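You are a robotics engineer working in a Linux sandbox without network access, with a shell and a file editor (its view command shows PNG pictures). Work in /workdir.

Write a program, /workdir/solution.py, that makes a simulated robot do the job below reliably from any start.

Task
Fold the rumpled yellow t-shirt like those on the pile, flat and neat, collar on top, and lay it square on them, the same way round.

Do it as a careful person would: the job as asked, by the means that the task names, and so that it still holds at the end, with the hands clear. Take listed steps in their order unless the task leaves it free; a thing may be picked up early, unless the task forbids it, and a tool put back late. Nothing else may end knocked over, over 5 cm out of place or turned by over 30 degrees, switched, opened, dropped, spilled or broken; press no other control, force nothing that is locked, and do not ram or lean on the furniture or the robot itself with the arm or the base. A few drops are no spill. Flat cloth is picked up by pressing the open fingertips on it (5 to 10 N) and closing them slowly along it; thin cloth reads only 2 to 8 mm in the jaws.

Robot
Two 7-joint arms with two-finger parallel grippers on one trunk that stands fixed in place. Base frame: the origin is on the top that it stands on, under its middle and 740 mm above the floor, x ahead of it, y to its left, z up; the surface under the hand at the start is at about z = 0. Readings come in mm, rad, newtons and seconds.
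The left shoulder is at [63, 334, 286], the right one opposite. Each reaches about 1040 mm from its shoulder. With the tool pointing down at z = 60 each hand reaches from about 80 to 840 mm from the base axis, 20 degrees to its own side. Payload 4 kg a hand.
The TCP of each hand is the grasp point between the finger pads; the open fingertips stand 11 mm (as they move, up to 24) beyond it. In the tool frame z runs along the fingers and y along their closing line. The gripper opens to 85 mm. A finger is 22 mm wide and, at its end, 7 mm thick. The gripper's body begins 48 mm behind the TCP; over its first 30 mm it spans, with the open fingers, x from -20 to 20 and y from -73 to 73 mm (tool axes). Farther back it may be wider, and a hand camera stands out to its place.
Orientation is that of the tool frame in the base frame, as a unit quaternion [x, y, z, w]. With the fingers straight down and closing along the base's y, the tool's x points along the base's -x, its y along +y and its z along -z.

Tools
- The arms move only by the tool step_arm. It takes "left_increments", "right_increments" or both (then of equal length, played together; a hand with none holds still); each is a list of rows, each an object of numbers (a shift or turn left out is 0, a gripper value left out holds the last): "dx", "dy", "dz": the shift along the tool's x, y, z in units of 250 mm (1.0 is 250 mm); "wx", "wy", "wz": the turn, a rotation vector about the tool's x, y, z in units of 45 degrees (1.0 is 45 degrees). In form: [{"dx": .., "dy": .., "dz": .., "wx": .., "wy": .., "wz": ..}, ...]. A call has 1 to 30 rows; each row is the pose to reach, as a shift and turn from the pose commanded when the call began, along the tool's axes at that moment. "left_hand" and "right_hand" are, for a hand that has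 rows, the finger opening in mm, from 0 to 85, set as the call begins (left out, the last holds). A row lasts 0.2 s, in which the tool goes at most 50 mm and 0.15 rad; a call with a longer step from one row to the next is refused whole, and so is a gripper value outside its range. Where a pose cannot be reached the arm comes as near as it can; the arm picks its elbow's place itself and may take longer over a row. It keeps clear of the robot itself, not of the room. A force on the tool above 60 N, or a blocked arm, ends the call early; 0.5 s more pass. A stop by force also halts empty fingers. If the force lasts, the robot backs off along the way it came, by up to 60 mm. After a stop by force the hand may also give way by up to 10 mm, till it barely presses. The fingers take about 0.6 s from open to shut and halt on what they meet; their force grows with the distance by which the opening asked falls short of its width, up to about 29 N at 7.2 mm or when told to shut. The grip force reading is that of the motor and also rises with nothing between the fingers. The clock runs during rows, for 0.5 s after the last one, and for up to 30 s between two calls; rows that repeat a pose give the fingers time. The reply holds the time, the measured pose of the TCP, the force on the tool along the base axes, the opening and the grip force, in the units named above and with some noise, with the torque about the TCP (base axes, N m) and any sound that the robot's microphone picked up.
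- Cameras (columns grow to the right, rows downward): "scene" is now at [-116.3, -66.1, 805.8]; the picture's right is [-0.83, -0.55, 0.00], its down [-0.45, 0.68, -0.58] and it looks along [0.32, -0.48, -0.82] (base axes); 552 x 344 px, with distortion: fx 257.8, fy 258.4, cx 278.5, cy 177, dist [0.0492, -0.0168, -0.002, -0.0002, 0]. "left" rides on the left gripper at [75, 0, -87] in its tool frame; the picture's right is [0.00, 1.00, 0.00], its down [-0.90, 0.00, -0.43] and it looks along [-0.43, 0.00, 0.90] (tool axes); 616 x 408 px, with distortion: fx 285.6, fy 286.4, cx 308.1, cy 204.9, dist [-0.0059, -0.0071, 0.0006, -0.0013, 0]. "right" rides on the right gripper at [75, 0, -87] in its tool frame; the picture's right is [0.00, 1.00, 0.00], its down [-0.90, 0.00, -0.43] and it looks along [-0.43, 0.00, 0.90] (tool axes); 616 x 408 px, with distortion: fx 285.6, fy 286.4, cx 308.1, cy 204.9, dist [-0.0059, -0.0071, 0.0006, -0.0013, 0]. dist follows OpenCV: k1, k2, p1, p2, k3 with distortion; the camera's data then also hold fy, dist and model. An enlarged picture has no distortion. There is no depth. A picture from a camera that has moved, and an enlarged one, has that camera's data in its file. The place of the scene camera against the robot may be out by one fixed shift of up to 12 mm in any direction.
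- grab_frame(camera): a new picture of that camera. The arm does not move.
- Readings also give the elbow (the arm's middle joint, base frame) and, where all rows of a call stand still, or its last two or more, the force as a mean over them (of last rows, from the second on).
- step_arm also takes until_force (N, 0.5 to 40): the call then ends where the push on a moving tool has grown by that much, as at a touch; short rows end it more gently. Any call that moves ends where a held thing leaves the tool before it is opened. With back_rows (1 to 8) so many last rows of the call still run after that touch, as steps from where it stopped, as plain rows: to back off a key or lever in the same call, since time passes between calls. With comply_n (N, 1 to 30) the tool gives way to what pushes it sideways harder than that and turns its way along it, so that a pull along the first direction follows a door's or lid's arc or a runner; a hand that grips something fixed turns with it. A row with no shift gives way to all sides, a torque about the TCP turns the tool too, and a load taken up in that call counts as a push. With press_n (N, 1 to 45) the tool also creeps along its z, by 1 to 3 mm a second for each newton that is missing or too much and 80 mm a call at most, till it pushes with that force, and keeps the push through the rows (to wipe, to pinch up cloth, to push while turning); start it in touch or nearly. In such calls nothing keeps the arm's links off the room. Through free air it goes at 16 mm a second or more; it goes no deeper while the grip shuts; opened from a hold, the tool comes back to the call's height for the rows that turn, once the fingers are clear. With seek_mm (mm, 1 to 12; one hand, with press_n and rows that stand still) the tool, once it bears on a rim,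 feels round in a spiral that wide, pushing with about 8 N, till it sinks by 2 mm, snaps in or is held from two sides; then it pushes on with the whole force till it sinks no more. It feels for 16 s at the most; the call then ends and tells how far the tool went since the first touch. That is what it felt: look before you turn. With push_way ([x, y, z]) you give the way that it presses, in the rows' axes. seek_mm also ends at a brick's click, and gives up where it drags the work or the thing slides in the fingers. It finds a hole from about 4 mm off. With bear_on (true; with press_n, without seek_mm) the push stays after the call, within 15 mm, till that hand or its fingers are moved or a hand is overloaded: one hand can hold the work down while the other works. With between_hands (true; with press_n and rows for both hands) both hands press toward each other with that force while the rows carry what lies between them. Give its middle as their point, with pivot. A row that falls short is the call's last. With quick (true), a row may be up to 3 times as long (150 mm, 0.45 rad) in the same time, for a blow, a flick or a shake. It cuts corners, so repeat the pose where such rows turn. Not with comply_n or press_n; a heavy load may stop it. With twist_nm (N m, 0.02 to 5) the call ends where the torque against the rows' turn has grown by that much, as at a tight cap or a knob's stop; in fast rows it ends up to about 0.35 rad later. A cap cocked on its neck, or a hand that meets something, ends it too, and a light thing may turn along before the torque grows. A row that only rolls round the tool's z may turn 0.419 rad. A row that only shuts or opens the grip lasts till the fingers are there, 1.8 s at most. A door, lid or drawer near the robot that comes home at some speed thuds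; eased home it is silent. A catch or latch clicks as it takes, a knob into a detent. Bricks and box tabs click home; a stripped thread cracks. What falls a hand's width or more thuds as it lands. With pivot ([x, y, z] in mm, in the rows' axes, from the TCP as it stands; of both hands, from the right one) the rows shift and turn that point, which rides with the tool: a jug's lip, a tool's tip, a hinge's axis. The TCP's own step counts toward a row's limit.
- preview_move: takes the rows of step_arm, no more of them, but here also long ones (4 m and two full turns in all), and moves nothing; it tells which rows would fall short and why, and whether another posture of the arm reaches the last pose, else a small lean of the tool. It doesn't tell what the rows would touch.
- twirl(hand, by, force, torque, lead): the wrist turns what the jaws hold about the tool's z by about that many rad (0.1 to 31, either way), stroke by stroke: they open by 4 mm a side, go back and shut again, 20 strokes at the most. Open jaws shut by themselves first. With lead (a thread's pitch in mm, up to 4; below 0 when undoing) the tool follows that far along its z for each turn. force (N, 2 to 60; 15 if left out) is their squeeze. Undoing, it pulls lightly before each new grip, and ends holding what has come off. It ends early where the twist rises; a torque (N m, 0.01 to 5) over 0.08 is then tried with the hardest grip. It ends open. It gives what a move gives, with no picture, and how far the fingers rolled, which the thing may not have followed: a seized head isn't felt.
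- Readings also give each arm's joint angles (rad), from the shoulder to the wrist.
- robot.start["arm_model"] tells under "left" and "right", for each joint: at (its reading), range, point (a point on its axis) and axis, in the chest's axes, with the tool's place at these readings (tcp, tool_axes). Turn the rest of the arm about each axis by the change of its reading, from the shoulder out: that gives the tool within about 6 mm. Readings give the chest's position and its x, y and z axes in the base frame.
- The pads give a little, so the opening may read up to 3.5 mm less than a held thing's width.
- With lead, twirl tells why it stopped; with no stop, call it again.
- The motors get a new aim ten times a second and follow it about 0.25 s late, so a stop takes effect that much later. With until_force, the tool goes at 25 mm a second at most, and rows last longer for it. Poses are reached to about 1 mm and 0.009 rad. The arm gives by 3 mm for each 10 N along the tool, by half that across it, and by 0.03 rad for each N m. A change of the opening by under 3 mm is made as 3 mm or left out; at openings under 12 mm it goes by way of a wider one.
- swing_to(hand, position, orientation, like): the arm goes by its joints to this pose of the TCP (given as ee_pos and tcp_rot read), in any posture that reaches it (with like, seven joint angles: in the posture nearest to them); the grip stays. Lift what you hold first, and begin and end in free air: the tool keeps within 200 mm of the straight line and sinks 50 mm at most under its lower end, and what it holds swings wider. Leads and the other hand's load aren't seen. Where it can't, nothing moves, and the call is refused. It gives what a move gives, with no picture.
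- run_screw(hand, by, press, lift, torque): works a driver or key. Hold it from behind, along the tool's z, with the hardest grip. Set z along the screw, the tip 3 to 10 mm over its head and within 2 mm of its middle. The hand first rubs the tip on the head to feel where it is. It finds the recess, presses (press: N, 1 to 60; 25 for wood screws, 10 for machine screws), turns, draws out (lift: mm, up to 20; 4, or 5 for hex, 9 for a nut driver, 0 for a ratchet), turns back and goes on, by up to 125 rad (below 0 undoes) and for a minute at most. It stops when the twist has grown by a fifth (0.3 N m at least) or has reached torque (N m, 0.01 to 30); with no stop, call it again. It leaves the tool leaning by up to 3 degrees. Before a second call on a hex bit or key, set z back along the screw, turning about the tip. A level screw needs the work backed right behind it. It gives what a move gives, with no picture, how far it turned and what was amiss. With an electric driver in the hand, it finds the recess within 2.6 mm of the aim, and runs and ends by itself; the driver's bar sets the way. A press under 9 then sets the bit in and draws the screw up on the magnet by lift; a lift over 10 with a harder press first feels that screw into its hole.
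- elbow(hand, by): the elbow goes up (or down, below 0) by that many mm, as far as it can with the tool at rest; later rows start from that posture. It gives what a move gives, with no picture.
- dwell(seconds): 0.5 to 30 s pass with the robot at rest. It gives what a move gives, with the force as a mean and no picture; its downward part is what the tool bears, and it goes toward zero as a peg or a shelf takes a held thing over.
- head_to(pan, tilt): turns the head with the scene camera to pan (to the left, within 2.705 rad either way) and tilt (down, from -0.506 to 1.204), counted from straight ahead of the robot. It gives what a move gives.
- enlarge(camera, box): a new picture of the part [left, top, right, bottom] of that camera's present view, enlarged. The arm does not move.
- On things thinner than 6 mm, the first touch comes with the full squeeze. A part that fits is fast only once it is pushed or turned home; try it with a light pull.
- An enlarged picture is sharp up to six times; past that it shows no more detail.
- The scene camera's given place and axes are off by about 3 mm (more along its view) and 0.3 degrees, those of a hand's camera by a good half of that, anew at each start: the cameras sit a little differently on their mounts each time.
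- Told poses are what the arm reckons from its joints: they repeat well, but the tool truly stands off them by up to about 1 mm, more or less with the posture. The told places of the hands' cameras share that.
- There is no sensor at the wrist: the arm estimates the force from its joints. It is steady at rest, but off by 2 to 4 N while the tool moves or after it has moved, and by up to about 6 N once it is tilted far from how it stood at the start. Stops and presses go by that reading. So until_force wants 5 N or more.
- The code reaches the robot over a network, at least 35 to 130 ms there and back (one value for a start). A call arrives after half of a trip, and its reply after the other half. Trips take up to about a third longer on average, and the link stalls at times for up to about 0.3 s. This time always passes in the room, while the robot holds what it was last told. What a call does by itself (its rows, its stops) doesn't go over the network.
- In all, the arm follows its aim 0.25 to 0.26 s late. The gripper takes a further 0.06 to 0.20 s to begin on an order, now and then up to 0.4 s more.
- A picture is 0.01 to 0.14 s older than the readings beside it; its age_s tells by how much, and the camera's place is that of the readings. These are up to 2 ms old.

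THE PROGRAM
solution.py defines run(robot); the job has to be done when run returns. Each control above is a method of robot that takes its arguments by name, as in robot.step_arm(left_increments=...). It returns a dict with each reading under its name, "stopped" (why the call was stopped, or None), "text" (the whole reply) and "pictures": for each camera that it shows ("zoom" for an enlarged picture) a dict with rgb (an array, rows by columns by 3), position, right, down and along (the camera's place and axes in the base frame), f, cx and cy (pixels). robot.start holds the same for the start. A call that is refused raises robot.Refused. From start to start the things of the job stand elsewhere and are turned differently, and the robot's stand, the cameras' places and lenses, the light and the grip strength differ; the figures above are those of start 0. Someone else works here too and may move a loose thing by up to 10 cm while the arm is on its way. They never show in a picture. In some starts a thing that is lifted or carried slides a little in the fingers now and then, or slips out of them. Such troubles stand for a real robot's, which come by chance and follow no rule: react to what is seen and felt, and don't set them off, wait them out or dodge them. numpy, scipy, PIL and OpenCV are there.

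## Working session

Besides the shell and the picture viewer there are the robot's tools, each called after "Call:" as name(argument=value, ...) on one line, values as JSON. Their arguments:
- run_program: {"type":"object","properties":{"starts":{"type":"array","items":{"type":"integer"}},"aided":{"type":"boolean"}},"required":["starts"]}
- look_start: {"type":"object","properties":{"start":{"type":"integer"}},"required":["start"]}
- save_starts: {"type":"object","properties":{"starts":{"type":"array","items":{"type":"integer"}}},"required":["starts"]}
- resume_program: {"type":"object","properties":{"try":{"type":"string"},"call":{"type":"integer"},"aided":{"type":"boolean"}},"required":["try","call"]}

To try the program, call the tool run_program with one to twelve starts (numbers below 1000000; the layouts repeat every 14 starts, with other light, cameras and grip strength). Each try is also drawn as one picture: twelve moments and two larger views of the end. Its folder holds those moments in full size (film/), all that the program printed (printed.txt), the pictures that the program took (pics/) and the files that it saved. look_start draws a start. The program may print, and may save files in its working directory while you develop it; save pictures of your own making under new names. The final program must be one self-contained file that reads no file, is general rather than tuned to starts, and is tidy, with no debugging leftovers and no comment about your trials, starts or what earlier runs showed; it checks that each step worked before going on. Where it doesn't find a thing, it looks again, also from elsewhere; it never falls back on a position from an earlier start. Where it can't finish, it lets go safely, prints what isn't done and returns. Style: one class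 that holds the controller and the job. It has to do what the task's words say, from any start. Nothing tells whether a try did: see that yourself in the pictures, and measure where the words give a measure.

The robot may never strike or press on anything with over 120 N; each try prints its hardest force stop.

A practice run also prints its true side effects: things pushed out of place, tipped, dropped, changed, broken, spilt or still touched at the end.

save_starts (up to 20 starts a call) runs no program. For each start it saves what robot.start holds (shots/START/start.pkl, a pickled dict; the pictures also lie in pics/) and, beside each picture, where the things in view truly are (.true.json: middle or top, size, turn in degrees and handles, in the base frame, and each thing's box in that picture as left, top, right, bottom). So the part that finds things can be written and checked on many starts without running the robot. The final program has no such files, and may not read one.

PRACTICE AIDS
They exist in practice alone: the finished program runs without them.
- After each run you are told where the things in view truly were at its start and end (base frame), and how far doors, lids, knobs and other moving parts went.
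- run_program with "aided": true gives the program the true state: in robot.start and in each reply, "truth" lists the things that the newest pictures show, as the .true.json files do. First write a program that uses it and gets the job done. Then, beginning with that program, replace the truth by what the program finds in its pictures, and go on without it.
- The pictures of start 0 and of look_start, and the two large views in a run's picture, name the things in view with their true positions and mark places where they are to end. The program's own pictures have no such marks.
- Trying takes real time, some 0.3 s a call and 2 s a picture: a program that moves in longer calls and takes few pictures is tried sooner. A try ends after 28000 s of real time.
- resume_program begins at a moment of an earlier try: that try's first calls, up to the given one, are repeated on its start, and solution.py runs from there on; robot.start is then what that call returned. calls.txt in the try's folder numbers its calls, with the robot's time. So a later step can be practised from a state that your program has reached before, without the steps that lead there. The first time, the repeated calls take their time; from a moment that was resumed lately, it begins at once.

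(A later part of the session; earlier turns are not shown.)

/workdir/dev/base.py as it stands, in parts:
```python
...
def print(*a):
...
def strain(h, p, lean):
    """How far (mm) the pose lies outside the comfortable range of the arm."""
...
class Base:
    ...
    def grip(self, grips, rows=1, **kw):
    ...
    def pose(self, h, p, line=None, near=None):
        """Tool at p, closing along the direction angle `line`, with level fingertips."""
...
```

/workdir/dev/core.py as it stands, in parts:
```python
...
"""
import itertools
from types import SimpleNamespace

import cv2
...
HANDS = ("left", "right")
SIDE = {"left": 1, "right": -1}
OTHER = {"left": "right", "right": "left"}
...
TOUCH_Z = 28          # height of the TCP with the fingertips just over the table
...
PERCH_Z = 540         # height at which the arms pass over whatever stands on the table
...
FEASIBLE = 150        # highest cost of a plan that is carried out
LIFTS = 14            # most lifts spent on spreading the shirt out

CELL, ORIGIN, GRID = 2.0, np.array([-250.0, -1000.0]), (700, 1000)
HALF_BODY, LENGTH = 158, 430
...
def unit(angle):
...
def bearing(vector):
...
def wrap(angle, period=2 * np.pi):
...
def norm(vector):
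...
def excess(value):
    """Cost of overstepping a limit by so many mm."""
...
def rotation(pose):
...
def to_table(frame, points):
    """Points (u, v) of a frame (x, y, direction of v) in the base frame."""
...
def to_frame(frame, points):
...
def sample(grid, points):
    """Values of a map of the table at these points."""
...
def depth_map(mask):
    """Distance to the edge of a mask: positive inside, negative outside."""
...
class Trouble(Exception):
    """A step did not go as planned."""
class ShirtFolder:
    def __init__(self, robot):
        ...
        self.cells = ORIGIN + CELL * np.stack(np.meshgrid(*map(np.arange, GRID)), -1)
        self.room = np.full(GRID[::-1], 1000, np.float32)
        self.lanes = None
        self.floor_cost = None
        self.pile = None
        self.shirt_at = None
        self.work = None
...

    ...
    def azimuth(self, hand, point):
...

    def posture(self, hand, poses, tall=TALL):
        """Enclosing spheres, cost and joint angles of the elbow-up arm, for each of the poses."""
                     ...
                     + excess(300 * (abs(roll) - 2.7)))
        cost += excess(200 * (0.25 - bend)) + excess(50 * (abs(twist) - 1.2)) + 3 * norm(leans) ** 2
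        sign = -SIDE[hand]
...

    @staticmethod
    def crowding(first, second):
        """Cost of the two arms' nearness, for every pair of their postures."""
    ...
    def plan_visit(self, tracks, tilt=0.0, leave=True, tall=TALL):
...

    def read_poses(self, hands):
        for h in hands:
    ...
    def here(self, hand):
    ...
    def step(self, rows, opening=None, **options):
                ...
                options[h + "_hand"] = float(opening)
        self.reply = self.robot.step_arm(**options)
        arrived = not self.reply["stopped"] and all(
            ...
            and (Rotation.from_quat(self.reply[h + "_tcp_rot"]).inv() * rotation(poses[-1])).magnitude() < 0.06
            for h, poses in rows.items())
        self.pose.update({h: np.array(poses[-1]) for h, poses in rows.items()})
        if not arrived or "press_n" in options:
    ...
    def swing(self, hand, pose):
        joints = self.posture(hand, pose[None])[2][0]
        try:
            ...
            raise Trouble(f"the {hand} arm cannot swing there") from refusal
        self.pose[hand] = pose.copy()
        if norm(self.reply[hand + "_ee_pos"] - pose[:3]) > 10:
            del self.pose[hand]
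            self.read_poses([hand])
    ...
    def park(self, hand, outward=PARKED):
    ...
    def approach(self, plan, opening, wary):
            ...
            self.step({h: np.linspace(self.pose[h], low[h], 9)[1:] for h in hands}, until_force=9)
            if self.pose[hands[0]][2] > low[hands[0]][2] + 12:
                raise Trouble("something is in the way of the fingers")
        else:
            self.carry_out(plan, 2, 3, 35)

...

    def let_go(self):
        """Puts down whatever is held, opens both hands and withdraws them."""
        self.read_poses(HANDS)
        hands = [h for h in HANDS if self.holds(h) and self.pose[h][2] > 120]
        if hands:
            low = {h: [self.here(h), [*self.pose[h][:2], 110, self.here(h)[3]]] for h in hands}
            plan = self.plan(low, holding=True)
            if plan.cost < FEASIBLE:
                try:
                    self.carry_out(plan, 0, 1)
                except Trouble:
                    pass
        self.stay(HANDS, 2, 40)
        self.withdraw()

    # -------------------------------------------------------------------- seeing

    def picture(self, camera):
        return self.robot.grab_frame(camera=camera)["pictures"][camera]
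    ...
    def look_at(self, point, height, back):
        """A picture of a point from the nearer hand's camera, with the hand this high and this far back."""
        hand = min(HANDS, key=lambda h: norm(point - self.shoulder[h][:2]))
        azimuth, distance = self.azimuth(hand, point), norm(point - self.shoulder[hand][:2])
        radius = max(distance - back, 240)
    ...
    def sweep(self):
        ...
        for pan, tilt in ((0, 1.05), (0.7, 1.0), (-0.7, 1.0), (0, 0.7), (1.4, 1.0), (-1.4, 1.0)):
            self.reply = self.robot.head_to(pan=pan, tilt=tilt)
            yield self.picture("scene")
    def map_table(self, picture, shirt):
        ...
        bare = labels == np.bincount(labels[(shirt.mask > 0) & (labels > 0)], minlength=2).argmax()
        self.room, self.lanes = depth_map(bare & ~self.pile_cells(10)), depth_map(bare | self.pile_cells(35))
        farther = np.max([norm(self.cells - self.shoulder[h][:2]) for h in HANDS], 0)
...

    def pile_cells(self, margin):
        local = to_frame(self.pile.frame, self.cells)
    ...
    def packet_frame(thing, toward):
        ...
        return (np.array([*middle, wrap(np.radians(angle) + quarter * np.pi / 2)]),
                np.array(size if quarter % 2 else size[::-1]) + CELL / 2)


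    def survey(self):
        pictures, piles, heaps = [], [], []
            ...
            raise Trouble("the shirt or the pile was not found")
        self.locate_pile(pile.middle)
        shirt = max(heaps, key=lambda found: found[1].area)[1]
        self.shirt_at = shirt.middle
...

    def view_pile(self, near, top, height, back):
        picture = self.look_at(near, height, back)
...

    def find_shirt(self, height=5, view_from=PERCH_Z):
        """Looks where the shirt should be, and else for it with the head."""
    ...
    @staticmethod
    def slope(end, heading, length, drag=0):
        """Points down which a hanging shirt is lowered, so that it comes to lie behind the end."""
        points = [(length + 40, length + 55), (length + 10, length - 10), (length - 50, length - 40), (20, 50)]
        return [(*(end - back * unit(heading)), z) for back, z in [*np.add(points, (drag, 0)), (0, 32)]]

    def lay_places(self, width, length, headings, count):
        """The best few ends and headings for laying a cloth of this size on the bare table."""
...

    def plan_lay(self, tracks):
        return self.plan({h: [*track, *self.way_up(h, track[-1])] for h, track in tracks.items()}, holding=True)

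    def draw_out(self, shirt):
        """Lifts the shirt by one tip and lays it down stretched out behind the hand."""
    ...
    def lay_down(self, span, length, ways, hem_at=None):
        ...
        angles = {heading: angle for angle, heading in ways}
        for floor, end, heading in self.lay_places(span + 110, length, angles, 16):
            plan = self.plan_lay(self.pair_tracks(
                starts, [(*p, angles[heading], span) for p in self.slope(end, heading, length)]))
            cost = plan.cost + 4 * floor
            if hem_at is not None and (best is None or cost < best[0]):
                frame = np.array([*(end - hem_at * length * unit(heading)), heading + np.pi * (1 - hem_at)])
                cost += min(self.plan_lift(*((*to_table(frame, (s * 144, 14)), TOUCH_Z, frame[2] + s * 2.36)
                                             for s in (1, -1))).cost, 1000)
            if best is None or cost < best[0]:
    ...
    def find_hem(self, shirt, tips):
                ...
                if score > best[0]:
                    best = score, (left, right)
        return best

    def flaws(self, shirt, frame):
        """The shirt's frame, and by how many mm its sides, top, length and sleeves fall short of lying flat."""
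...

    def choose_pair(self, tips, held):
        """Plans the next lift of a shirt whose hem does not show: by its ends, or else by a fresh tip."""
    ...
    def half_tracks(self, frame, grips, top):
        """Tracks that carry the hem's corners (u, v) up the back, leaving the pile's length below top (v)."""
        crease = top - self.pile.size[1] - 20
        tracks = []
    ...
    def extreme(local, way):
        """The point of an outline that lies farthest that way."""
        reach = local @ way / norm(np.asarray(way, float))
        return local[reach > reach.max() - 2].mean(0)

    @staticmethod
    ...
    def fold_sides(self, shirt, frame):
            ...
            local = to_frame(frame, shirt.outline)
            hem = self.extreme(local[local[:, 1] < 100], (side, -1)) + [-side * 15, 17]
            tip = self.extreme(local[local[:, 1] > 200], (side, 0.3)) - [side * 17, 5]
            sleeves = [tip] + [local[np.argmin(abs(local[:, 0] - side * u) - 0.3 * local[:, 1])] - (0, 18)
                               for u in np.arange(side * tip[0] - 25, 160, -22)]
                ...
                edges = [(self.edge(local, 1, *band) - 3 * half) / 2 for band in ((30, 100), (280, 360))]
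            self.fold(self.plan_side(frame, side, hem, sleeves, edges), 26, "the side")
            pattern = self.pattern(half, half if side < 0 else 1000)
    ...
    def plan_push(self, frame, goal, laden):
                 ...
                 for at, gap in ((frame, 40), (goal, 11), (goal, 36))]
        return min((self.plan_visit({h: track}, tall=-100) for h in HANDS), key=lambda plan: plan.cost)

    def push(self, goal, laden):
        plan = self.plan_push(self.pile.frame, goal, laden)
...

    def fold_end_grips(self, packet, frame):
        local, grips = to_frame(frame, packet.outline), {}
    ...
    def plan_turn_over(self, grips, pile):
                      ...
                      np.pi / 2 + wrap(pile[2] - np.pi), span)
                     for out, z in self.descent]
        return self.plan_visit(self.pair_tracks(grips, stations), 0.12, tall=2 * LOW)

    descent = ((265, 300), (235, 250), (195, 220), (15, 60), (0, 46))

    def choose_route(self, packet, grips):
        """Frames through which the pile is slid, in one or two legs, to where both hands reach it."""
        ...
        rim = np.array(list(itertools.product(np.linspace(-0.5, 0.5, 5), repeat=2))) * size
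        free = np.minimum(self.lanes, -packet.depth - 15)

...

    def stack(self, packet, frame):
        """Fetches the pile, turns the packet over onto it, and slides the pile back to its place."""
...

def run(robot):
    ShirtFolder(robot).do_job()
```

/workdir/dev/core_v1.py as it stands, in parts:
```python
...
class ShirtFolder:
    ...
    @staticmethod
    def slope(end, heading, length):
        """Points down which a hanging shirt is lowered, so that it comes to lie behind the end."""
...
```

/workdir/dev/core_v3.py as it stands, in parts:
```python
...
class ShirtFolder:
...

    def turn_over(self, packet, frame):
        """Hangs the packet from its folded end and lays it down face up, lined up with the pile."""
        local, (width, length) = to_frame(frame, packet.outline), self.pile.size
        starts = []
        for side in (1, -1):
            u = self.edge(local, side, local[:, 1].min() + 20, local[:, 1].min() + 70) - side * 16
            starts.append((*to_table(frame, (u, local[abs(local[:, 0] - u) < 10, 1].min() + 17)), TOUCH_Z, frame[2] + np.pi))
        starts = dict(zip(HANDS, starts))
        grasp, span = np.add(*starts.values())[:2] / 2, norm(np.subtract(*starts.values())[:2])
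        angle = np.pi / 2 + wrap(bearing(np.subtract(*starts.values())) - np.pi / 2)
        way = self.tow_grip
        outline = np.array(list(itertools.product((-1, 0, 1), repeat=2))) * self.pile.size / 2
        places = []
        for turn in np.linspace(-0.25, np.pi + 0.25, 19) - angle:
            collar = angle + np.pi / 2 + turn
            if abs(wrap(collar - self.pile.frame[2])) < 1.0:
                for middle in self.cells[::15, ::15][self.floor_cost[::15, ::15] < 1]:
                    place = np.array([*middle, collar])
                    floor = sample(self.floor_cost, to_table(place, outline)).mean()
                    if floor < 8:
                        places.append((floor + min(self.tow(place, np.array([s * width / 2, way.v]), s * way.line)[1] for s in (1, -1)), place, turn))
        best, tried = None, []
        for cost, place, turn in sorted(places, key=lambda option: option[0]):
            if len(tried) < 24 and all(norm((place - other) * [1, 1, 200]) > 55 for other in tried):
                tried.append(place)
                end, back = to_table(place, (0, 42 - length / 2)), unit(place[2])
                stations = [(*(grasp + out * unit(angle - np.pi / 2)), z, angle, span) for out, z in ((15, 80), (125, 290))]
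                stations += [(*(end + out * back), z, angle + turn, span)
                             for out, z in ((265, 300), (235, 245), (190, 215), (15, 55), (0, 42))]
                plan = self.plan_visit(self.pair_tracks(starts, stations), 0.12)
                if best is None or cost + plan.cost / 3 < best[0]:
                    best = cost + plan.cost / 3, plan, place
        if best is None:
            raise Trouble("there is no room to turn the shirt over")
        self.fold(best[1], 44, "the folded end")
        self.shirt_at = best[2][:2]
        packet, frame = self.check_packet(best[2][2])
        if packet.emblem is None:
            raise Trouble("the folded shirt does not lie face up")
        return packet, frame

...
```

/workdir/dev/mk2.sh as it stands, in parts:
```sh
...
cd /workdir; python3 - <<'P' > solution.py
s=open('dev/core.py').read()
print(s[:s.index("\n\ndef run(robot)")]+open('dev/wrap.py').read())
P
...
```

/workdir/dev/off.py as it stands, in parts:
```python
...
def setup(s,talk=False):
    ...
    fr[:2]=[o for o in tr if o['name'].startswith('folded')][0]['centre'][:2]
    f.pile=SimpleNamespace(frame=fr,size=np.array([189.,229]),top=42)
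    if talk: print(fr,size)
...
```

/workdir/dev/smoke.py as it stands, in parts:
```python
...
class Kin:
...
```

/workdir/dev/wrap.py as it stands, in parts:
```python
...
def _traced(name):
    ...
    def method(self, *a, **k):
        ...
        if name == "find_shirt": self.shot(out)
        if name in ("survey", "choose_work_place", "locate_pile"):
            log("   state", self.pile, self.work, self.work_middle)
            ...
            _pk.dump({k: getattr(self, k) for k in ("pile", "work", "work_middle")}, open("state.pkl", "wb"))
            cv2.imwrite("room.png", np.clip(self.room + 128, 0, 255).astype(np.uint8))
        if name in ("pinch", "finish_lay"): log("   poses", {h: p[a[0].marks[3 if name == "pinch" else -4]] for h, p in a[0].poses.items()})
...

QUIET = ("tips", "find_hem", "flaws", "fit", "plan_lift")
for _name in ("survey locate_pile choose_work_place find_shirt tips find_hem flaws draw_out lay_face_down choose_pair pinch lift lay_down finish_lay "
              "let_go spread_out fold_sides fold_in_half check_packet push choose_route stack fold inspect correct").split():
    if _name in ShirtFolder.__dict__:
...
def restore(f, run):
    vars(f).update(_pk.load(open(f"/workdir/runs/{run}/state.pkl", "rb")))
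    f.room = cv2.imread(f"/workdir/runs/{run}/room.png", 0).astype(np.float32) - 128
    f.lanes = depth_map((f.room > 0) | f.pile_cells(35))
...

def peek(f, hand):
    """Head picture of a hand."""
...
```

View /workdir/v/s.png

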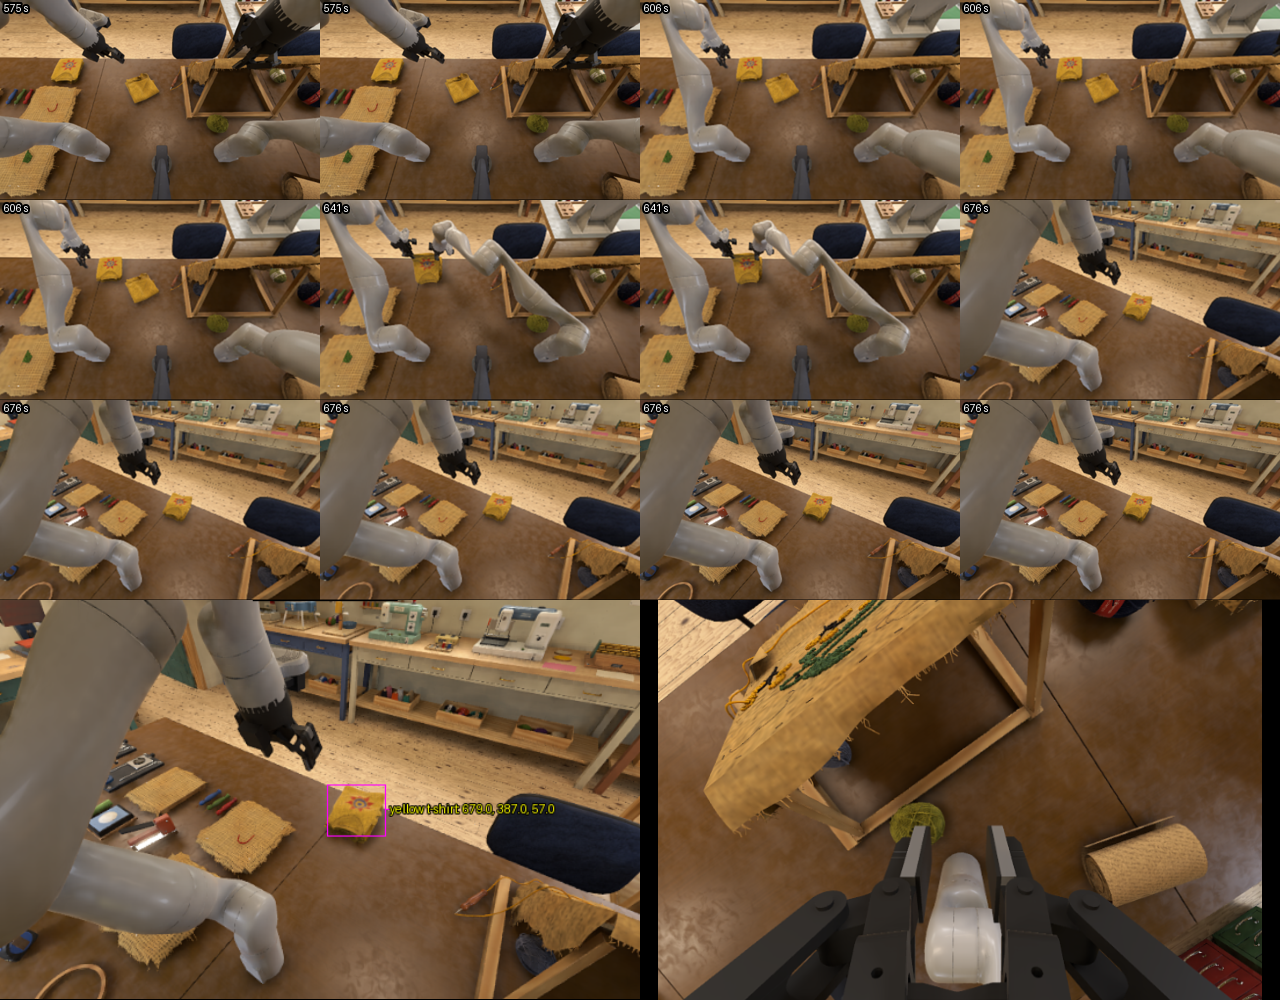

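```bash
cd /workdir; cp dev/core.py dev/core_v4.py; grep -h '< check_packet' runs/025*/log.txt | cut -c1-260; python3 - <<'P'
s=open('dev/core.py').read()
def rep(a,b,n=1):
    global s
    assert s.count(a)==n,(s.count(a),a)
    s=s.replace(a,b)
def cut(a,b,new):
    global s
    i=s.index(a); j=s.index(b,i)
    s=s[:i]+new+s[j:]

rep('''LIFTS = 14            # most lifts spent on spreading the shirt out
''','''LIFTS = 14            # most lifts spent on spreading the shirt out, in one attempt
ATTEMPTS = 3
''')
rep('''        self.room = np.full(GRID[::-1], 1000, np.float32)
        self.lanes = None
        self.floor_cost = None
        self.pile = None
''','''        self.lanes = None         # distance to the nearest thing on the table, other than the shirts
        self.room = np.full(GRID[::-1], 1000, np.float32)     # the same, counting the pile
        self.floor_cost = None    # how unfit each place is for the shirt
        self.pile = None
        self.way_back = []        # frames through which the pile has been slid
        self.laden = False        # whether the shirt may be on the pile
''')
rep('''        cost += excess(200 * (0.25 - bend))''','''        cost += 3 * excess(170 - norm(point[:, :2] - self.shoulder[OTHER[hand]][:2]))
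        cost += excess(200 * (0.25 - bend))''')
rep('''    def read_poses(self, hands):''','''    def command(self, tool, **arguments):
        try:
            self.reply = getattr(self.robot, tool)(**arguments)
        except self.robot.Refused as refusal:
            raise Trouble(f"the robot refused {tool}") from refusal

    def read_poses(self, hands):''')
cut('''        self.reply = self.robot.step_arm(**options)''','''            for h, poses in rows.items())
        self.pose.update''','''        self.command("step_arm", **options)
        limit = 8 if "out of reach" in self.reply["text"] else 40
        arrived = not self.reply["stopped"] and all(
            norm(self.reply[h + "_ee_pos"] - poses[-1][:3]) < limit
            and (Rotation.from_quat(self.reply[h + "_tcp_rot"]).inv() * rotation(poses[-1])).magnitude() < limit / 130
''')
cut('''        joints = self.posture(hand, pose[None])[2][0]''','''        self.pose[hand] = pose.copy()''','''        self.command("swing_to", hand=hand, position=pose[:3].tolist(), orientation=rotation(pose).as_quat().tolist(),
                     like=self.posture(hand, pose[None])[2][0].tolist())
''')
rep('''        if norm(self.reply[hand + "_ee_pos"] - pose[:3]) > 10:
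            del''','''        if self.reply["stopped"] or norm(self.reply[hand + "_ee_pos"] - pose[:3]) > 25:
            del''')
rep('''            if self.pose[hands[0]][2] > low[hands[0]][2] + 12:
                raise''','''            if self.pose[hands[0]][2] > low[hands[0]][2] + 12:
                spot = min(low.values(), key=lambda pose: sample(self.room, pose))[:2]
                self.room = np.minimum(self.room, np.float32(norm(self.cells - spot)))
                raise''')
cut('''    def let_go(self):''','''    # -------------------------------------------------------------------- seeing''','''    def let_go(self):
        """Puts down whatever is held, opens both hands and withdraws them."""
        self.read_poses(HANDS)
        hands = [h for h in HANDS if self.holds(h) and self.pose[h][2] > 130]
        if hands:
            low = {h: [self.here(h), [*self.here(h)[:2], 125, self.here(h)[3]]] for h in hands}
            plan = self.plan(low, holding=True)
            if plan.cost < FEASIBLE:
                with suppress(Trouble):
                    self.carry_out(plan, 0, 1)
        self.stay(HANDS, 2, 40)
        try:
            self.withdraw()
        except Trouble:
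            for h in sorted(HANDS, key=lambda h: -self.pose[h][2]):
                self.park(h)

''')
rep('import itertools\n','import itertools\nfrom contextlib import suppress\n')
rep('''self.reply = self.robot.head_to(pan=pan, tilt=tilt)''','''self.command("head_to", pan=pan, tilt=tilt)''')
cut('''        self.room, self.lanes = depth_map(bare & ~self.pile_cells(10))''','''    def pile_cells''','''        self.lanes = depth_map(bare | self.pile_cells(35))
        self.map_pile()

    def map_pile(self):
        self.room = np.minimum(self.lanes, depth_map(~self.pile_cells(20)))
        bases = np.array([norm(self.cells - self.shoulder[h][:2]) for h in HANDS])
        self.floor_cost = np.float32(
            excess(25 - self.room) + 0.4 * excess(190 - bases.min(0)) + 0.1 * excess(bases.max(0) - 760)
            + 3 * excess(80 - norm(self.cells)) + excess(40 - self.cells[..., 0]))

''')
rep('''CELL / 2)


    def survey''','''CELL / 2)

    def survey''')
rep('''        self.locate_pile(pile.middle)
        shirt''','''        self.measure_pile(pile.middle)
        shirt''')
cut('''    def view_pile(self''','''    def find_shirt''','''    def view_pile(self, near, top, without=None, back=130):
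        for height in (400, 480):
            picture = self.look_at(near, max(height, back), back)
            for thing in self.yellow_things(picture, top, without):
                if thing.emblem is not None and thing.squareness > 0.75 and norm(thing.middle - near) < 250:
                    return picture, thing
        raise Trouble("the pile is not where it should be")

    def measure_pile(self, near):
        """Measures the pile from above; two views of its print give its height."""
        top = 30
        (picture, pile), (other, aslant) = self.view_pile(near, top), self.view_pile(near, top, back=480)
        eyes = np.array([picture["position"], other["position"]])
        parallax = np.subtract(*((eyes[:, :2] - [pile.emblem, aslant.emblem]) / (eyes[:, 2:] - top)))
        top = float(np.clip(top + (aslant.emblem - pile.emblem) @ parallax / (parallax @ parallax), 15, 150))
        pile = min(self.yellow_things(picture, top), key=lambda thing: norm(thing.middle - pile.middle))
        frame, size = self.packet_frame(pile, bearing(np.array(pile.box[0]) - pile.emblem))
        self.pile = SimpleNamespace(frame=frame, size=size + 4, top=top, ink=pile.ink, emblem=to_frame(frame, pile.emblem))

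    def locate_pile(self, without=None):
        pile = self.view_pile(self.pile.frame[:2], self.pile.top + 14 * self.laden, without)[1]
        self.pile.frame = self.packet_frame(pile, self.pile.frame[2])[0]
        self.map_pile()
        return pile

''')

# spreading
rep('''    def slope(end, heading, length, drag=0):''','''    def slope(end, heading, length):''')
rep('''        points = [(length + 40, length + 55), (length + 10, length - 10), (length - 50, length - 40), (20, 50)]
        return [(*(end - back * unit(heading)), z) for back, z in [*np.add(points, (drag, 0)), (0, 32)]]''',
'''        points = [(length + 40, length + 55), (length + 10, length - 10), (length - 50, length - 40), (20, 50), (0, 32)]
        return [(*(end - back * unit(heading)), z) for back, z in points]''')
cut('''    def lay_places(self''','''    def plan_lay(self''','''    def strain(self, hand, points):
        """Rough cost of bringing a hand to these points."""
        own, other = (norm(points - self.shoulder[h][:2]) for h in (hand, OTHER[hand]))
        return (0.5 * excess(240 - own) + 0.1 * excess(own - 680) + 0.3 * excess(290 - other)
                + excess(170 - norm(points)))

    def lay_places(self, width, length, ways):
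        """The best few places (cost, end, heading) for laying a cloth of this size on the bare table.

        For each heading, ways tells where the hands are from the middle of the end.
        """
        ends = self.cells[::12, ::12][self.floor_cost[::12, ::12] < 5]
        patch = np.array(list(itertools.product(np.linspace(-width / 2, width / 2, 9), np.linspace(-length, 0, 9))))
        places = []
        for heading, hands in ways.items():
            points = ends[:, None] + to_table(np.array([0, 0, heading]), patch)
            floor = np.minimum(sample(self.floor_cost, points), 200)
            intrusion = excess(15 - sample(self.room, points).min(1))
            costs = 4 * floor.mean(1) + 0.6 * intrusion + 2 * (norm(points.mean(1) - self.work_middle) / 100) ** 2
            costs += sum(2 * excess(65 - sample(self.room, ends + offset)) for offset in hands.values())
            ranks = costs + sum(self.strain(h, ends + offset) + 0.3 * self.strain(h, ends + offset - length * unit(heading))
                                for h, offset in hands.items())
            for _ in range(3):
                best = np.argmin(ranks)
                places.append((ranks[best], costs[best], ends[best], heading))
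                ranks = ranks + 1e4 * (norm(ends - ends[best]) < 50)
        return [place[1:] for place in sorted(places, key=lambda place: place[0])[:16]]

''')
cut('''    def draw_out(self''','''    @staticmethod
    def tip_grip''','''    def choose_tip(self, shirt, tips):
        """A grip on a sharp corner of the shirt that is in easy reach."""
        grips = [(self.tip_grip(tip), tip.fill) for tip in tips]
        inner = self.cells[shirt.depth > min(12, shirt.depth.max() - 1)]
        grips += [((*point, TOUCH_Z, bearing(point - shirt.middle)), 1) for point in self.random.choice(inner, 3)]
        return min(grips, key=lambda grip: self.choose_hand(grip[0])[0] + 60 * grip[1] + 12 * self.random.random())[0]

    def choose_hand(self, grip):
        return min((self.plan_visit({h: [grip]}, leave=False).cost, h) for h in HANDS)

    def draw_out(self, grip):
        """Lifts the shirt with one hand and lays it down stretched out behind that hand."""
        hand, best = self.choose_hand(grip)[1], None
        for cost, end, heading in self.lay_places(200, 500, {a: {hand: 0} for a in np.arange(16) * np.pi / 8}):
            line = grip[3] + wrap(self.azimuth(hand, end) - self.azimuth(hand, grip))
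            plan = self.plan_visit({hand: [grip, (*grip[:2], grip[2] + 200, grip[3]),
                                           *((*point, line) for point in self.slope(end, heading, 490))]})
            if best is None or plan.cost + cost < best[0]:
                best = plan.cost + cost, plan, end - 230 * unit(heading)
        _, plan, middle = best
        if plan.cost > 4 * FEASIBLE:
            raise Trouble("the shirt is out of reach")
        self.pinch(plan, 40)
        self.carry_out(plan, 3, -4)
        self.shirt_at = middle
        self.release(plan, 40)

''')
rep('''        for floor, end, heading in self.lay_places(span + 110, length, angles, 16):''','''        hands = {heading: {h: SIDE[h] * span / 2 * unit(angle) for h in HANDS} for angle, heading in ways}
        for cost, end, heading in self.lay_places(max(span + 30, 420), length, hands):''')
rep('''            cost = plan.cost + 4 * floor
''','''            cost += plan.cost
''')
rep('''                cost += min(self.plan_lift(*((*to_table(frame, (s * 144, 14)), TOUCH_Z, frame[2] + s * 2.36)
                                             for s in (1, -1))).cost, 1000)''','''                corners = to_table(frame, [(HALF_BODY, 0), (-HALF_BODY, 0)])
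                cost += min(self.plan_lift(*self.hem_grips(*corners)).cost, 1000)''')
rep('''                    best = score, (left, right)''','''                    best = score, (left.point, right.point)''')
cut('''    def flaws(self''','''    def choose_pair''','''    def overlap(self, shirt, frame):
        """The share of their joint area that the shirt has in common with the flat pattern in this frame."""
        corners = np.int32(np.round((to_table(frame, self.pattern()) - ORIGIN) / CELL))
        flat = cv2.fillPoly(np.zeros_like(shirt.mask), [corners], 1)
        return (flat & shirt.mask).sum() / (flat | shirt.mask).sum()

    def hem_corners(self, local):
        return np.array([self.extreme(local, (side, -1.2)) for side in (1, -1)])

    def flaws(self, shirt, frame):
        """The frame of the opened shirt, and by how many mm its parts fall short of lying flat."""
        pattern = self.pattern()
        sides = pattern[(abs(pattern[:, 0]) == HALF_BODY) & (pattern[:, 1] > 65) & (pattern[:, 1] < 215)]
        top = pattern[(abs(pattern[:, 0]) < 125) & (pattern[:, 1] > 300)]
        frame, off = self.fit(shirt, np.r_[sides, top], frame)
        local = to_frame(frame, shirt.outline)
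        hem = local[(local[:, 1] < 150) & (abs(local[:, 0]) < 135), 1]
        upper = local[local[:, 1] > 215, 0]
        corners = -sample(shirt.depth, to_table(frame, [(HALF_BODY, 0), (-HALF_BODY, 0)]))
        return frame, SimpleNamespace(sides=abs(off[:len(sides)]).max(), top=abs(off[len(sides):]).max(),
                                      hem=max(np.percentile(hem, 80) if len(hem) else 150, corners.max() - 10),
                                      sleeves=240 - min(upper.max(initial=0), -upper.min(initial=0)))

    @staticmethod
    def hem_grips(left, right):
        frame = np.array([*right, bearing(left - right) - np.pi / 2])
        return [(*to_table(frame, (u, 9)), TOUCH_Z, frame[2] + np.pi) for u in (norm(left - right) - 10, 10)]

    @staticmethod
    def shoulder_grips(shirt, frame):
        local = to_frame(frame, shirt.outline)
        points = [local[np.argmin(abs(local[:, 0] - s * 140) - 0.3 * local[:, 1])] - (s * 5, 12) for s in (1, -1)]
        return [(*to_table(frame, p), TOUCH_Z, frame[2] + s * 0.45) for s, p in zip((1, -1), points)]

    def lay_face_down(self, grips, by_hem, face_up, stretch):
        """Lifts the opened shirt by its hem or shoulders, left grip first, and lays it face down.

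        Where the arms would cross, it is laid sideways for the next lift. Returns the name of
        the move, or None if the grips are out of reach.
        """
        wanted, slack = grips[::-1] if face_up else grips, 5 if by_hem else 8
        plan = self.plan_lift(*wanted, slack)
        direct = plan.cost < 0.6 * FEASIBLE
        if not direct:
            other = self.plan_lift(*wanted[::-1], slack)
            direct = plan.cost < other.cost
            plan = plan if direct else other
        if plan.cost > FEASIBLE:
            return None
        span = self.lift(plan, 32, 10 * stretch)
        if direct and by_hem:
            end, collar = to_table(self.work, (0, 14)), self.work[2]
            stations = [(*p, collar + np.pi / 2, span) for p in self.slope(end, collar + np.pi, LENGTH)]
            self.finish_lay(self.plan_lay(self.pair_tracks({h: self.here(h) for h in HANDS}, stations)),
                            to_table(self.work, (0, 220)))
            return "hem, onto the working place"
        angles = np.linspace(0.1, np.pi - 0.1, 11) if direct else np.array([-0.25, 0, 0.15, np.pi - 0.15, np.pi, np.pi + 0.25])
        headings = angles + np.pi / 2 * (1 if direct == by_hem else -1)
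        self.lay_down(span, LENGTH if by_hem else 390, list(zip(angles, headings)), 0 if by_hem else 1)
        return "hem" if by_hem else "shoulders"

    def smooth(self, shirt, frame, flaws, moves):
        """Lifts the opened shirt by the end that lies better, so that the other end falls straight."""
        recent = [move.startswith("hem") if move.startswith(("hem", "shoulders")) else None for move in moves[-2:]]
        by_hem = flaws.hem < 22 or flaws.top > (30 if recent[-1:] == [True] else 13)
        if recent == [by_hem] * 2:
            by_hem = not by_hem
        corners = to_table(frame, self.hem_corners(to_frame(frame, shirt.outline)))
        for end in (by_hem, not by_hem):
            grips = self.hem_grips(*corners) if end else self.shoulder_grips(shirt, frame)
            stretch = norm(corners[0] - corners[1]) < 300 if end else flaws.top > 15
            move = self.lay_face_down(grips, end, shirt.ink > 1500, stretch)
            if move:
                return move
        return None

    def open_up(self, shirt, moves):
        """Lifts the rumpled shirt by its hem if that shows, else by two tips or by one."""
        tips, last = self.tips(shirt), moves[-1] if moves else "mishap"
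        likeness, hem = self.find_hem(shirt, tips)
        if last != "mishap" and likeness > (0.88 if last.startswith("hem") else 0.76) and not all(
                move.startswith("hem") for move in moves[-2:]):
            move = self.lay_face_down(self.hem_grips(*hem), True, shirt.ink > 1500, norm(hem[0] - hem[1]) < 300)
            if move:
                return move
        if last != "mishap" and moves[-3:] != ["pair"] * 3:
            plan = self.choose_pair(tips, None if last == "tip" else self.released)
            if plan:
                span, angles = self.lift(plan, 38, 6), np.pi / 2 + np.linspace(-1.2, 1.2, 9)
                self.lay_down(span, 330 if span > 430 else 420, [(a, a + s * np.pi / 2) for a in angles for s in (1, -1)])
                return "pair"
        self.draw_out(self.choose_tip(shirt, tips))
        return "tip"

    def spread_out(self):
        """Lifts and lays the shirt until it lies flat, face down, on the working place."""
        moves = []
        for _ in range(LIFTS):
            shirt = self.find_shirt()
            frame, move = self.fit(shirt, self.pattern())[0], None
            try:
                if self.overlap(shirt, frame) > 0.76 and moves[-2:] != ["mishap"] * 2:
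                    frame, flaws = self.flaws(shirt, frame)
                    slack = 2 * (moves.count("hem, onto the working place") - 1)
                    if (moves[-1:] == ["hem, onto the working place"] and shirt.ink < 300
                            and max(flaws.sides, flaws.top) < 12 + slack and flaws.hem < 18 + 3 * slack
                            and flaws.sleeves < 58 + 2 * slack):
                        return shirt, frame
                    move = self.smooth(shirt, frame, flaws, moves)
                moves.append(move or self.open_up(shirt, moves))
            except Trouble as trouble:
                print(f"Trying again: {trouble}.")
                self.let_go()
                moves.append("mishap")
        raise Trouble("the shirt would not lie flat")

''')
rep('''        crease = top - self.pile.size[1] - 20''','''        crease = top - self.pile.size[1] - 14''')
rep('''        """The point of an outline that lies farthest that way."""
''','''        """The point of an outline that lies farthest that way."""
        if not len(local):
            raise Trouble("the shirt has lost its shape")
''')
rep('''            hem = self.extreme(local[local[:, 1] < 100], (side, -1)) + [-side * 15, 17]
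            tip = self.extreme(local[local[:, 1] > 200], (side, 0.3)) - [side * 17, 5]
''','''            hem = self.extreme(local, (side, -1.2)) + [-side * 15, 17]
            tip = self.extreme(local[abs(local[:, 1] - 320) < 25], (side, 0.3)) - [side * 17, 5]
''')
rep('''            self.fold(self.plan_side(frame, side, hem, sleeves, edges), 26, "the side")''','''            # A sleeve that lies tucked under comes out on top, pointing outward: it is folded farther in.
            edges[1] -= side * np.clip((190 - side * tip[0]) / 4, 0, 7)
            self.fold(self.plan_side(frame, side, hem, sleeves, edges), 26, "the side")''')

# stacking
rep('''        return min((self.plan_visit({h: track}, tall=-100) for h in HANDS), key=lambda plan: plan.cost)''',
'''        return self.plan_visit({self.nearer_hand(np.add(track[0], track[1])[:2] / 2): track}, tall=-100)''')
rep('''        hand = min(HANDS, key=lambda h: norm(point - self.shoulder[h][:2]))
''','''        hand = self.nearer_hand(point)
''')
rep('''    def posture(self, hand''','''    def nearer_hand(self, point):
        return min(HANDS, key=lambda h: norm(point - self.shoulder[h][:2]))

    def posture(self, hand''')
cut('''    def push(self''','''    def fold_end_grips''','''    def push(self, goal):
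        plan = self.plan_push(self.pile.frame, goal, self.laden)
        if plan.cost > 2 * FEASIBLE:
            raise Trouble("the side of the pile is out of reach")
        self.approach(plan, 85, True)
        self.carry_out(plan, 3, 4, 22)
        self.pile.frame = goal
        self.carry_out(plan, 4, 6, 35)
        self.carry_out(plan, 6, -1, 110)

    def slide(self, goal, without=None):
        """Pushes the pile until it is seen near the goal."""
        for _ in range(4):
            if norm(self.pile.frame[:2] - goal[:2]) < 28:
                return
            try:
                self.push(goal)
            except Trouble as trouble:
                print(f"Trying again: {trouble}.")
                self.let_go()
            with suppress(Trouble):
                self.locate_pile(without)
        if norm(self.pile.frame[:2] - goal[:2]) > 42:
            raise Trouble("the pile would not slide")

    def return_pile(self):
        while self.way_back:
            self.slide(self.way_back[-1])
            self.way_back.pop()

''')
rep('''                     for out, z in self.descent]''','''                     for out, z in ((265, 300), (235, 250), (195, 222), (60, 115), (5, 72))]''')
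rep('''    descent = ((265, 300), (235, 250), (195, 220), (15, 60), (0, 46))

''','')
rep('''np.minimum(self.lanes, -packet.depth - 15)''','''np.minimum(self.lanes, -packet.depth - 25)''')
cut('''    def stack(self''','''

def run(robot)''','''    def turn_over(self, packet, frame):
        plan = self.plan_turn_over(self.fold_end_grips(packet, frame), self.pile.frame)
        if plan.cost > 3 * FEASIBLE:
            raise Trouble("the pile is out of reach")
        self.pinch(plan, 44)
        self.laden = True
        self.carry_out(plan, 3, -5, 32)
        if not all(self.holds(h) for h in HANDS):
            raise Trouble("the shirt slipped out of the fingers")
        self.carry_out(plan, -5, -4, 22)
        self.release(plan)

    def stack(self, packet, frame):
        """Slides the pile to where both hands reach it and turns the packet over onto it."""
        without = packet.depth > -18
        self.locate_pile(without)
        route = self.choose_route(packet, self.fold_end_grips(packet, frame))
        for start, goal in zip(route, route[1:]):
            self.way_back.append(start)
            self.slide(goal, without)
        for retry in (False, True):
            try:
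                return self.turn_over(*(self.check_packet(frame[2]) if retry else (packet, frame)))
            except Trouble:
                if retry or self.laden:
                    raise
                self.let_go()

    def misfit(self):
        """By how many mm the shirt on the pile is off the pile's outline, or its print off theirs."""
        stack = self.view_pile(self.pile.frame[:2], self.pile.top + 14)[1]
        if stack.ink < 0.8 * self.pile.ink:
            raise Trouble("the print of the shirt is not all on top")
        overhang = abs(to_frame(self.pile.frame, stack.outline)) - self.pile.size / 2
        return max(overhang.max(), abs(to_frame(self.pile.frame, stack.emblem) - self.pile.emblem).max())

    def clear_pile(self):
        """Takes the shirt off the pile, unless enough of it lies on the table to be taken there."""
        things = self.yellow_things(self.look_at(self.pile.frame[:2], PERCH_Z, 180), 5, self.pile_cells(45))
        if things:
            self.shirt_at = things[0].middle
        else:
            self.draw_out((*to_table(self.pile.frame, (0, self.pile.size[1] / 4)), TOUCH_Z + self.pile.top + 10,
                           self.pile.frame[2]))
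        self.laden = False

    # ------------------------------------------------------------------- the job

    def attempt(self, tolerance):
        if self.laden:
            self.clear_pile()
        self.stack(*self.fold_in_half(*self.fold_sides(*self.spread_out())))
        misfit = self.misfit()
        self.return_pile()
        size = self.packet_frame(self.locate_pile(), self.pile.frame[2])[1]
        if max(misfit, (size - self.pile.size).max() - 5) > tolerance:
            raise Trouble("the shirt does not lie square on the pile")

    def do_job(self):
        try:
            self.withdraw()
            self.survey()
            self.choose_work_place()
            for attempt in range(ATTEMPTS):
                try:
                    self.attempt(22 + 2 * attempt)
                    print("The shirt lies folded on the pile.")
                    return
                except Trouble as trouble:
                    print(f"Attempt {attempt + 1} failed: {trouble}.")
                    self.let_go()
                    self.return_pile()
            print("Not done: the shirt does not lie neatly folded on the pile.")
        except Trouble as trouble:
            print(f"Not done: {trouble}." + " The pile is not back in its place." * bool(self.way_back))
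            with suppress(Trouble):
                self.let_go()
''')
open('dev/core.py','w').write(s)
P
python3 -m py_compile dev/core.py; python3 -m pyflakes dev/core.py 2>&1 | head
```

```text
   < check_packet ({area=39344.00 box=((346.24, -105.10), (193.49, 216.15), 21.80) middle=[ 344.72 -102.89] squareness=0.94 ink=0.00}, [ 346.24 -105.1    -1.19])
   < check_packet ({area=38676.00 box=((376.73, -125.84), (217.02, 197.50), 85.91) middle=[ 378. -132.] squareness=0.90 ink=4684.00}, [ 376.73 -125.84    1.5 ])
   < check_packet ({area=35728.00 box=((461.47, 133.88), (207.51, 193.79), 30.96) middle=[455.12 133.47] squareness=0.89 ink=0.00}, [461.47 133.88   0.54])
   < check_packet ({area=39124.00 box=((248.71, 147.75), (227.99, 193.95), 24.57) middle=[249.38 154.37] squareness=0.88 ink=4768.00}, [248.71 147.75  -2.71])
   < check_packet ({area=35404.00 box=((499.26, 143.22), (213.25, 191.01), 27.79) middle=[487.16 145.51] squareness=0.87 ink=0.00}, [499.26 143.22   0.49])
   < check_packet ({area=36776.00 box=((254.85, 144.52), (226.00, 185.76), 28.07) middle=[254.49 148.58] squareness=0.88 ink=4752.00}, [254.85 144.52  -2.65])
   < check_packet ({area=39492.00 box=((283.86, -80.06), (205.29, 205.70), 12.45) middle=[285.72 -78.81] squareness=0.94 ink=0.00}, [283.86 -80.06  -1.35])
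   < check_packet ({area=40928.00 box=((314.28, -55.48), (215.34, 217.77), 83.66) middle=[324. -62.] squareness=0.87 ink=4868.00}, [314.28 -55.48   1.46])
python3.13: No module named pyflakes
```

```bash
cd /workdir; export OMP_NUM_THREADS=1; grep -n 'crease = top' runs/025_start7/solution.py; python3 - <<'P'
s=open('dev/wrap.py').read()
s=s.replace('''"survey locate_pile choose_work_place find_shirt tips find_hem flaws draw_out lay_face_down choose_pair pinch lift lay_down finish_lay "
              "let_go spread_out fold_sides fold_in_half check_packet push choose_route stack fold inspect correct"''',
'''"survey locate_pile measure_pile choose_work_place find_shirt tips find_hem flaws overlap draw_out lay_face_down choose_pair pinch lift lay_down finish_lay "
              "let_go spread_out smooth open_up fold_sides fold_in_half check_packet push slide choose_route stack fold turn_over misfit clear_pile return_pile attempt"''')
s=s.replace('QUIET = ("tips", "find_hem", "flaws", "fit", "plan_lift")','QUIET = ("tips", "find_hem", "flaws", "fit", "plan_lift", "overlap")')
s=s.replace('("survey", "choose_work_place", "locate_pile")','("survey", "choose_work_place", "locate_pile", "measure_pile")')
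s=s.replace('''cv2.imwrite("room.png", np.clip(self.room + 128''','''cv2.imwrite("room.png", np.clip(self.lanes + 128''')
i=s.index('    f.room = cv2.imread'); j=s.index('def peek')
s=s[:i]+'''    f.lanes = cv2.imread(f"/workdir/runs/{run}/room.png", 0).astype(np.float32) - 128
    f.map_pile()


'''+s[j:]
open('dev/wrap.py','w').write(s)
s=open('dev/off.py').read()
s=s.replace("size=np.array([189.,229]),top=42)","size=np.array([185.,223]),top=38,ink=4700,emblem=np.array([0,-35.]))")
open('dev/off.py','w').write(s)
P
cat > dev/t14.py <<'P'
import sys; sys.path.insert(0,'dev')
from smoke import *
ims=[]
for s in map(int,sys.argv[1:]):
    f,heap,pic=setup(s); f.robot=Kin(f.robot.start); f.reply=f.robot.dwell(); f.withdraw()
    t=time.time(); f.choose_work_place(); print(s,'work',f.work,'mid',f.work_middle,round(time.time()-t),[round(c) for c in f.work_costs(f.work)])
    im=f.overhead(pic,0)[0].astype(np.uint8).copy(); im[f.room<0]//=2
    cv2.polylines(im,[np.array([px(p) for p in to_table(f.work,f.pattern())])],True,(255,255,255),1)
    def fin(plan,middle):
        e=[P[plan.marks[-4]][:2] for P in plan.poses.values()]
        print('     cost',round(plan.cost),'ends',np.round(e).tolist(),'mid',np.round(middle),round(time.time()-t,1))
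        c=tuple(int(x) for x in np.random.randint(80,255,3))
        cv2.polylines(im,[np.array([px(p) for p in (*e,2.2*middle-1.2*np.mean(e,0))])],True,c,1)
    f.finish_lay=fin
    def hang(span):
        g=[(*(f.work_middle+[0,k*span/2]),TOUCH_Z,k*1.2) for k in (1,-1)]
        p=f.plan_lift(*g); f.pose={h:P[-1] for h,P in p.poses.items()}; return round(p.cost)
    angles=np.pi/2+np.linspace(-1.2,1.2,9)
    for span in (240,330,420,440,520):
        print('  span',span,hang(span)); t=time.time()
        f.lay_down(span,330 if span>430 else 420,[(a,a+k*np.pi/2) for a in angles for k in (1,-1)])
    for name,ang,sg,L,at in (('sh direct',np.linspace(.1,np.pi-.1,11),-1,390,1),('hem ind',np.array([-0.25,0,0.15,np.pi-.15,np.pi,np.pi+.25]),-1,430,0),('sh ind',np.array([-0.25,0,0.15,np.pi-.15,np.pi,np.pi+.25]),1,390,1)):
        print('  ',name,hang(285)); t=time.time(); f.lay_down(285,L,list(zip(ang,ang+sg*np.pi/2)),at)
    f.withdraw(); heap.depth=depth_map(heap.mask); t=time.time()
    def pin(plan,o):
        (h,P),=plan.poses.items(); print('   draw',h,round(plan.cost),P[plan.marks[3]],P[plan.marks[-4]],round(time.time()-t)); raise Trouble
    f.pinch=pin
    with suppress(Trouble): f.draw_out(f.choose_tip(heap,f.tips(heap)))
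    print(f.shirt_at)
    ims.append(cv2.resize(up(im),None,fx=0.8,fy=0.8))
sheet(ims,3,f'v/s{sys.argv[1]}.png')
P
rm -f v/s0.png v/s2.png; (python3 dev/t14.py 0 4 11 > /tmp/a.txt 2>&1 &  python3 dev/t14.py 2 7 > /tmp/b.txt 2>&1; wait); cat /tmp/a.txt /tmp/b.txt
```

```text
878:        crease = top - self.pile.size[1] - 10
0 work [198.   216.    -1.19] mid [300.   6.] 14 [15, 11, 48, 13]
  span 240 2
     cost 7 ends [[483.0, -210.0], [265.0, -299.0]] mid [306. -80.] 0.6
  span 330 5
     cost 12 ends [[464.0, 170.0], [467.0, -163.0]] mid [281.   8.] 0.5
  span 420 4
     cost 17 ends [[464.0, 215.0], [467.0, -202.0]] mid [281.   8.] 0.4
  span 440 3
     cost 5 ends [[481.0, 143.0], [357.0, -274.0]] mid [280. -20.] 0.6
  span 520 2
     cost 10 ends [[496.0, 289.0], [345.0, -216.0]] mid [280.  76.] 0.5
   sh direct 3
     cost 20 ends [[221.0, 204.0], [479.0, 97.0]] mid [283. -10.] 0.7
   hem ind 3
     cost 18 ends [[119.0, 114.0], [392.0, 184.0]] mid [302. -35.] 0.9
   sh ind 3
     cost 8 ends [[466.0, 200.0], [184.0, 197.0]] mid [326.  24.] 1.5
   draw right 5 [ 295.85 -359.08   28.      1.05   -0.07   -0.12] [350.  272.   32.    2.3   0.    0. ] 1
[ 355.76 -447.76]
4 work [136.   224.    -1.13] mid [254.   0.] 22 [52, 27, 123, 40]
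  span 240 3
     cost 21 ends [[392.0, 125.0], [392.0, -109.0]] mid [209.   8.] 0.5
  span 330 3
     cost 18 ends [[392.0, 146.0], [392.0, -178.0]] mid [209. -16.] 0.6
  span 420 7
     cost 39 ends [[389.0, 209.0], [392.0, -196.0]] mid [209.   8.] 0.6
  span 440 8
     cost 11 ends [[368.0, 222.0], [371.0, -209.0]] mid [226.   8.] 0.4
  span 520 4
     cost 34 ends [[392.0, 100.0], [392.0, -426.0]] mid [ 250. -160.] 0.4
   sh direct 3
     cost 5 ends [[309.0, 213.0], [385.0, -56.0]] mid [182.  29.] 0.7
   hem ind 3
     cost 50 ends [[74.0, 183.0], [347.0, 256.0]] mid [254.  37.] 0.8
   sh ind 3
     cost 78 ends [[413.0, 138.0], [146.0, 202.0]] mid [235.   6.] 1.2
   draw right 5 [ 257.39 -351.48   28.      3.93   -0.2    -0.2 ] [ 350.   -328.     32.      4.06    0.      0.  ] 1
[ 306.1 -444.1]
11 work [246.   224.    -1.25] mid [350.  -2.] 11 [15, 12, 9, 10]
  span 240 4
     cost 4 ends [[537.0, -61.0], [352.0, -211.0]] mid [329.  12.] 0.5
  span 330 6
     cost 7 ends [[271.0, 284.0], [573.0, 164.0]] mid [354.  48.] 0.5
  span 420 2
     cost 13 ends [[587.0, 200.0], [584.0, -226.0]] mid [401. -16.] 0.4
  span 440 2
     cost 4 ends [[583.0, 266.0], [453.0, -154.0]] mid [376. 100.] 0.4
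  span 520 2
     cost 3 ends [[547.0, 256.0], [393.0, -240.0]] mid [328.  52.] 0.4
   sh direct 5
     cost 5 ends [[530.0, -129.0], [269.0, -239.0]] mid [331. -22.] 0.8
   hem ind 5
     cost 16 ends [[464.0, -192.0], [191.0, -125.0]] mid [374.  27.] 1.0
   sh ind 5
     cost 11 ends [[260.0, -192.0], [533.0, -128.0]] mid [355.  10.] 0.7
   draw right 4 [ 404.35 -404.92   28.      4.45    0.     -0.  ] [ 470.   -304.     32.      4.73    0.      0.  ] 1
[ 474.51 -493.47]
2 work [184.     8.     0.56] mid [396. 128.] 15 [27, 29, 5, 10]
  span 240 3
     cost 7 ends [[450.0, 344.0], [583.0, 149.0]] mid [362. 141.] 0.6
  span 330 3
     cost 8 ends [[401.0, 357.0], [581.0, 88.0]] mid [338. 117.] 0.5
  span 420 6
     cost 15 ends [[348.0, 400.0], [583.0, 51.0]] mid [314. 117.] 0.5
  span 440 9
     cost 9 ends [[594.0, 145.0], [244.0, -123.0]] mid [330. 124.] 0.4
  span 520 234
     cost 20 ends [[709.0, 30.0], [225.0, -152.0]] mid [416.  74.] 0.4
   sh direct 3
     cost 4 ends [[391.0, 319.0], [546.0, 81.0]] mid [324. 103.] 0.6
   hem ind 3
     cost 22 ends [[461.0, -69.0], [188.0, -5.0]] mid [374. 147.] 0.8
   sh ind 3
     cost 15 ends [[185.0, -43.0], [464.0, -82.0]] mid [352. 110.] 1.2
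   draw left 4 [475.5  306.45  28.     2.62   0.     0.  ] [542.   272.    32.     2.55   0.     0.  ] 1
[567.31 368.94]
7 work [182.    -8.     0.69] mid [396. 138.] 10 [27, 34, 5, 14]
  span 240 3
     cost 12 ends [[397.0, 398.0], [579.0, 245.0]] mid [377. 172.] 0.7
  span 330 3
     cost 11 ends [[282.0, 406.0], [181.0, 90.0]] mid [411. 192.] 0.5
  span 420 11
     cost 21 ends [[658.0, 253.0], [414.0, -90.0]] mid [386. 187.] 0.5
  span 440 19
     cost 22 ends [[642.0, 286.0], [388.0, -75.0]] mid [395. 188.] 0.5
  span 520 137
     cost 18 ends [[599.0, 194.0], [188.0, -124.0]] mid [306. 148.] 0.5
   sh direct 3
     cost 11 ends [[573.0, 151.0], [406.0, -84.0]] mid [348. 129.] 0.8
   hem ind 3
     cost 25 ends [[413.0, -69.0], [143.0, -8.0]] mid [326. 147.] 1.2
   sh ind 3
     cost 13 ends [[588.0, 365.0], [306.0, 365.0]] mid [446. 192.] 1.1
   draw left 4 [508.03 281.22  28.     2.71   0.     0.  ] [182.   -64.    32.     1.54   0.     0.  ] 1
[595.03 348.55]
```

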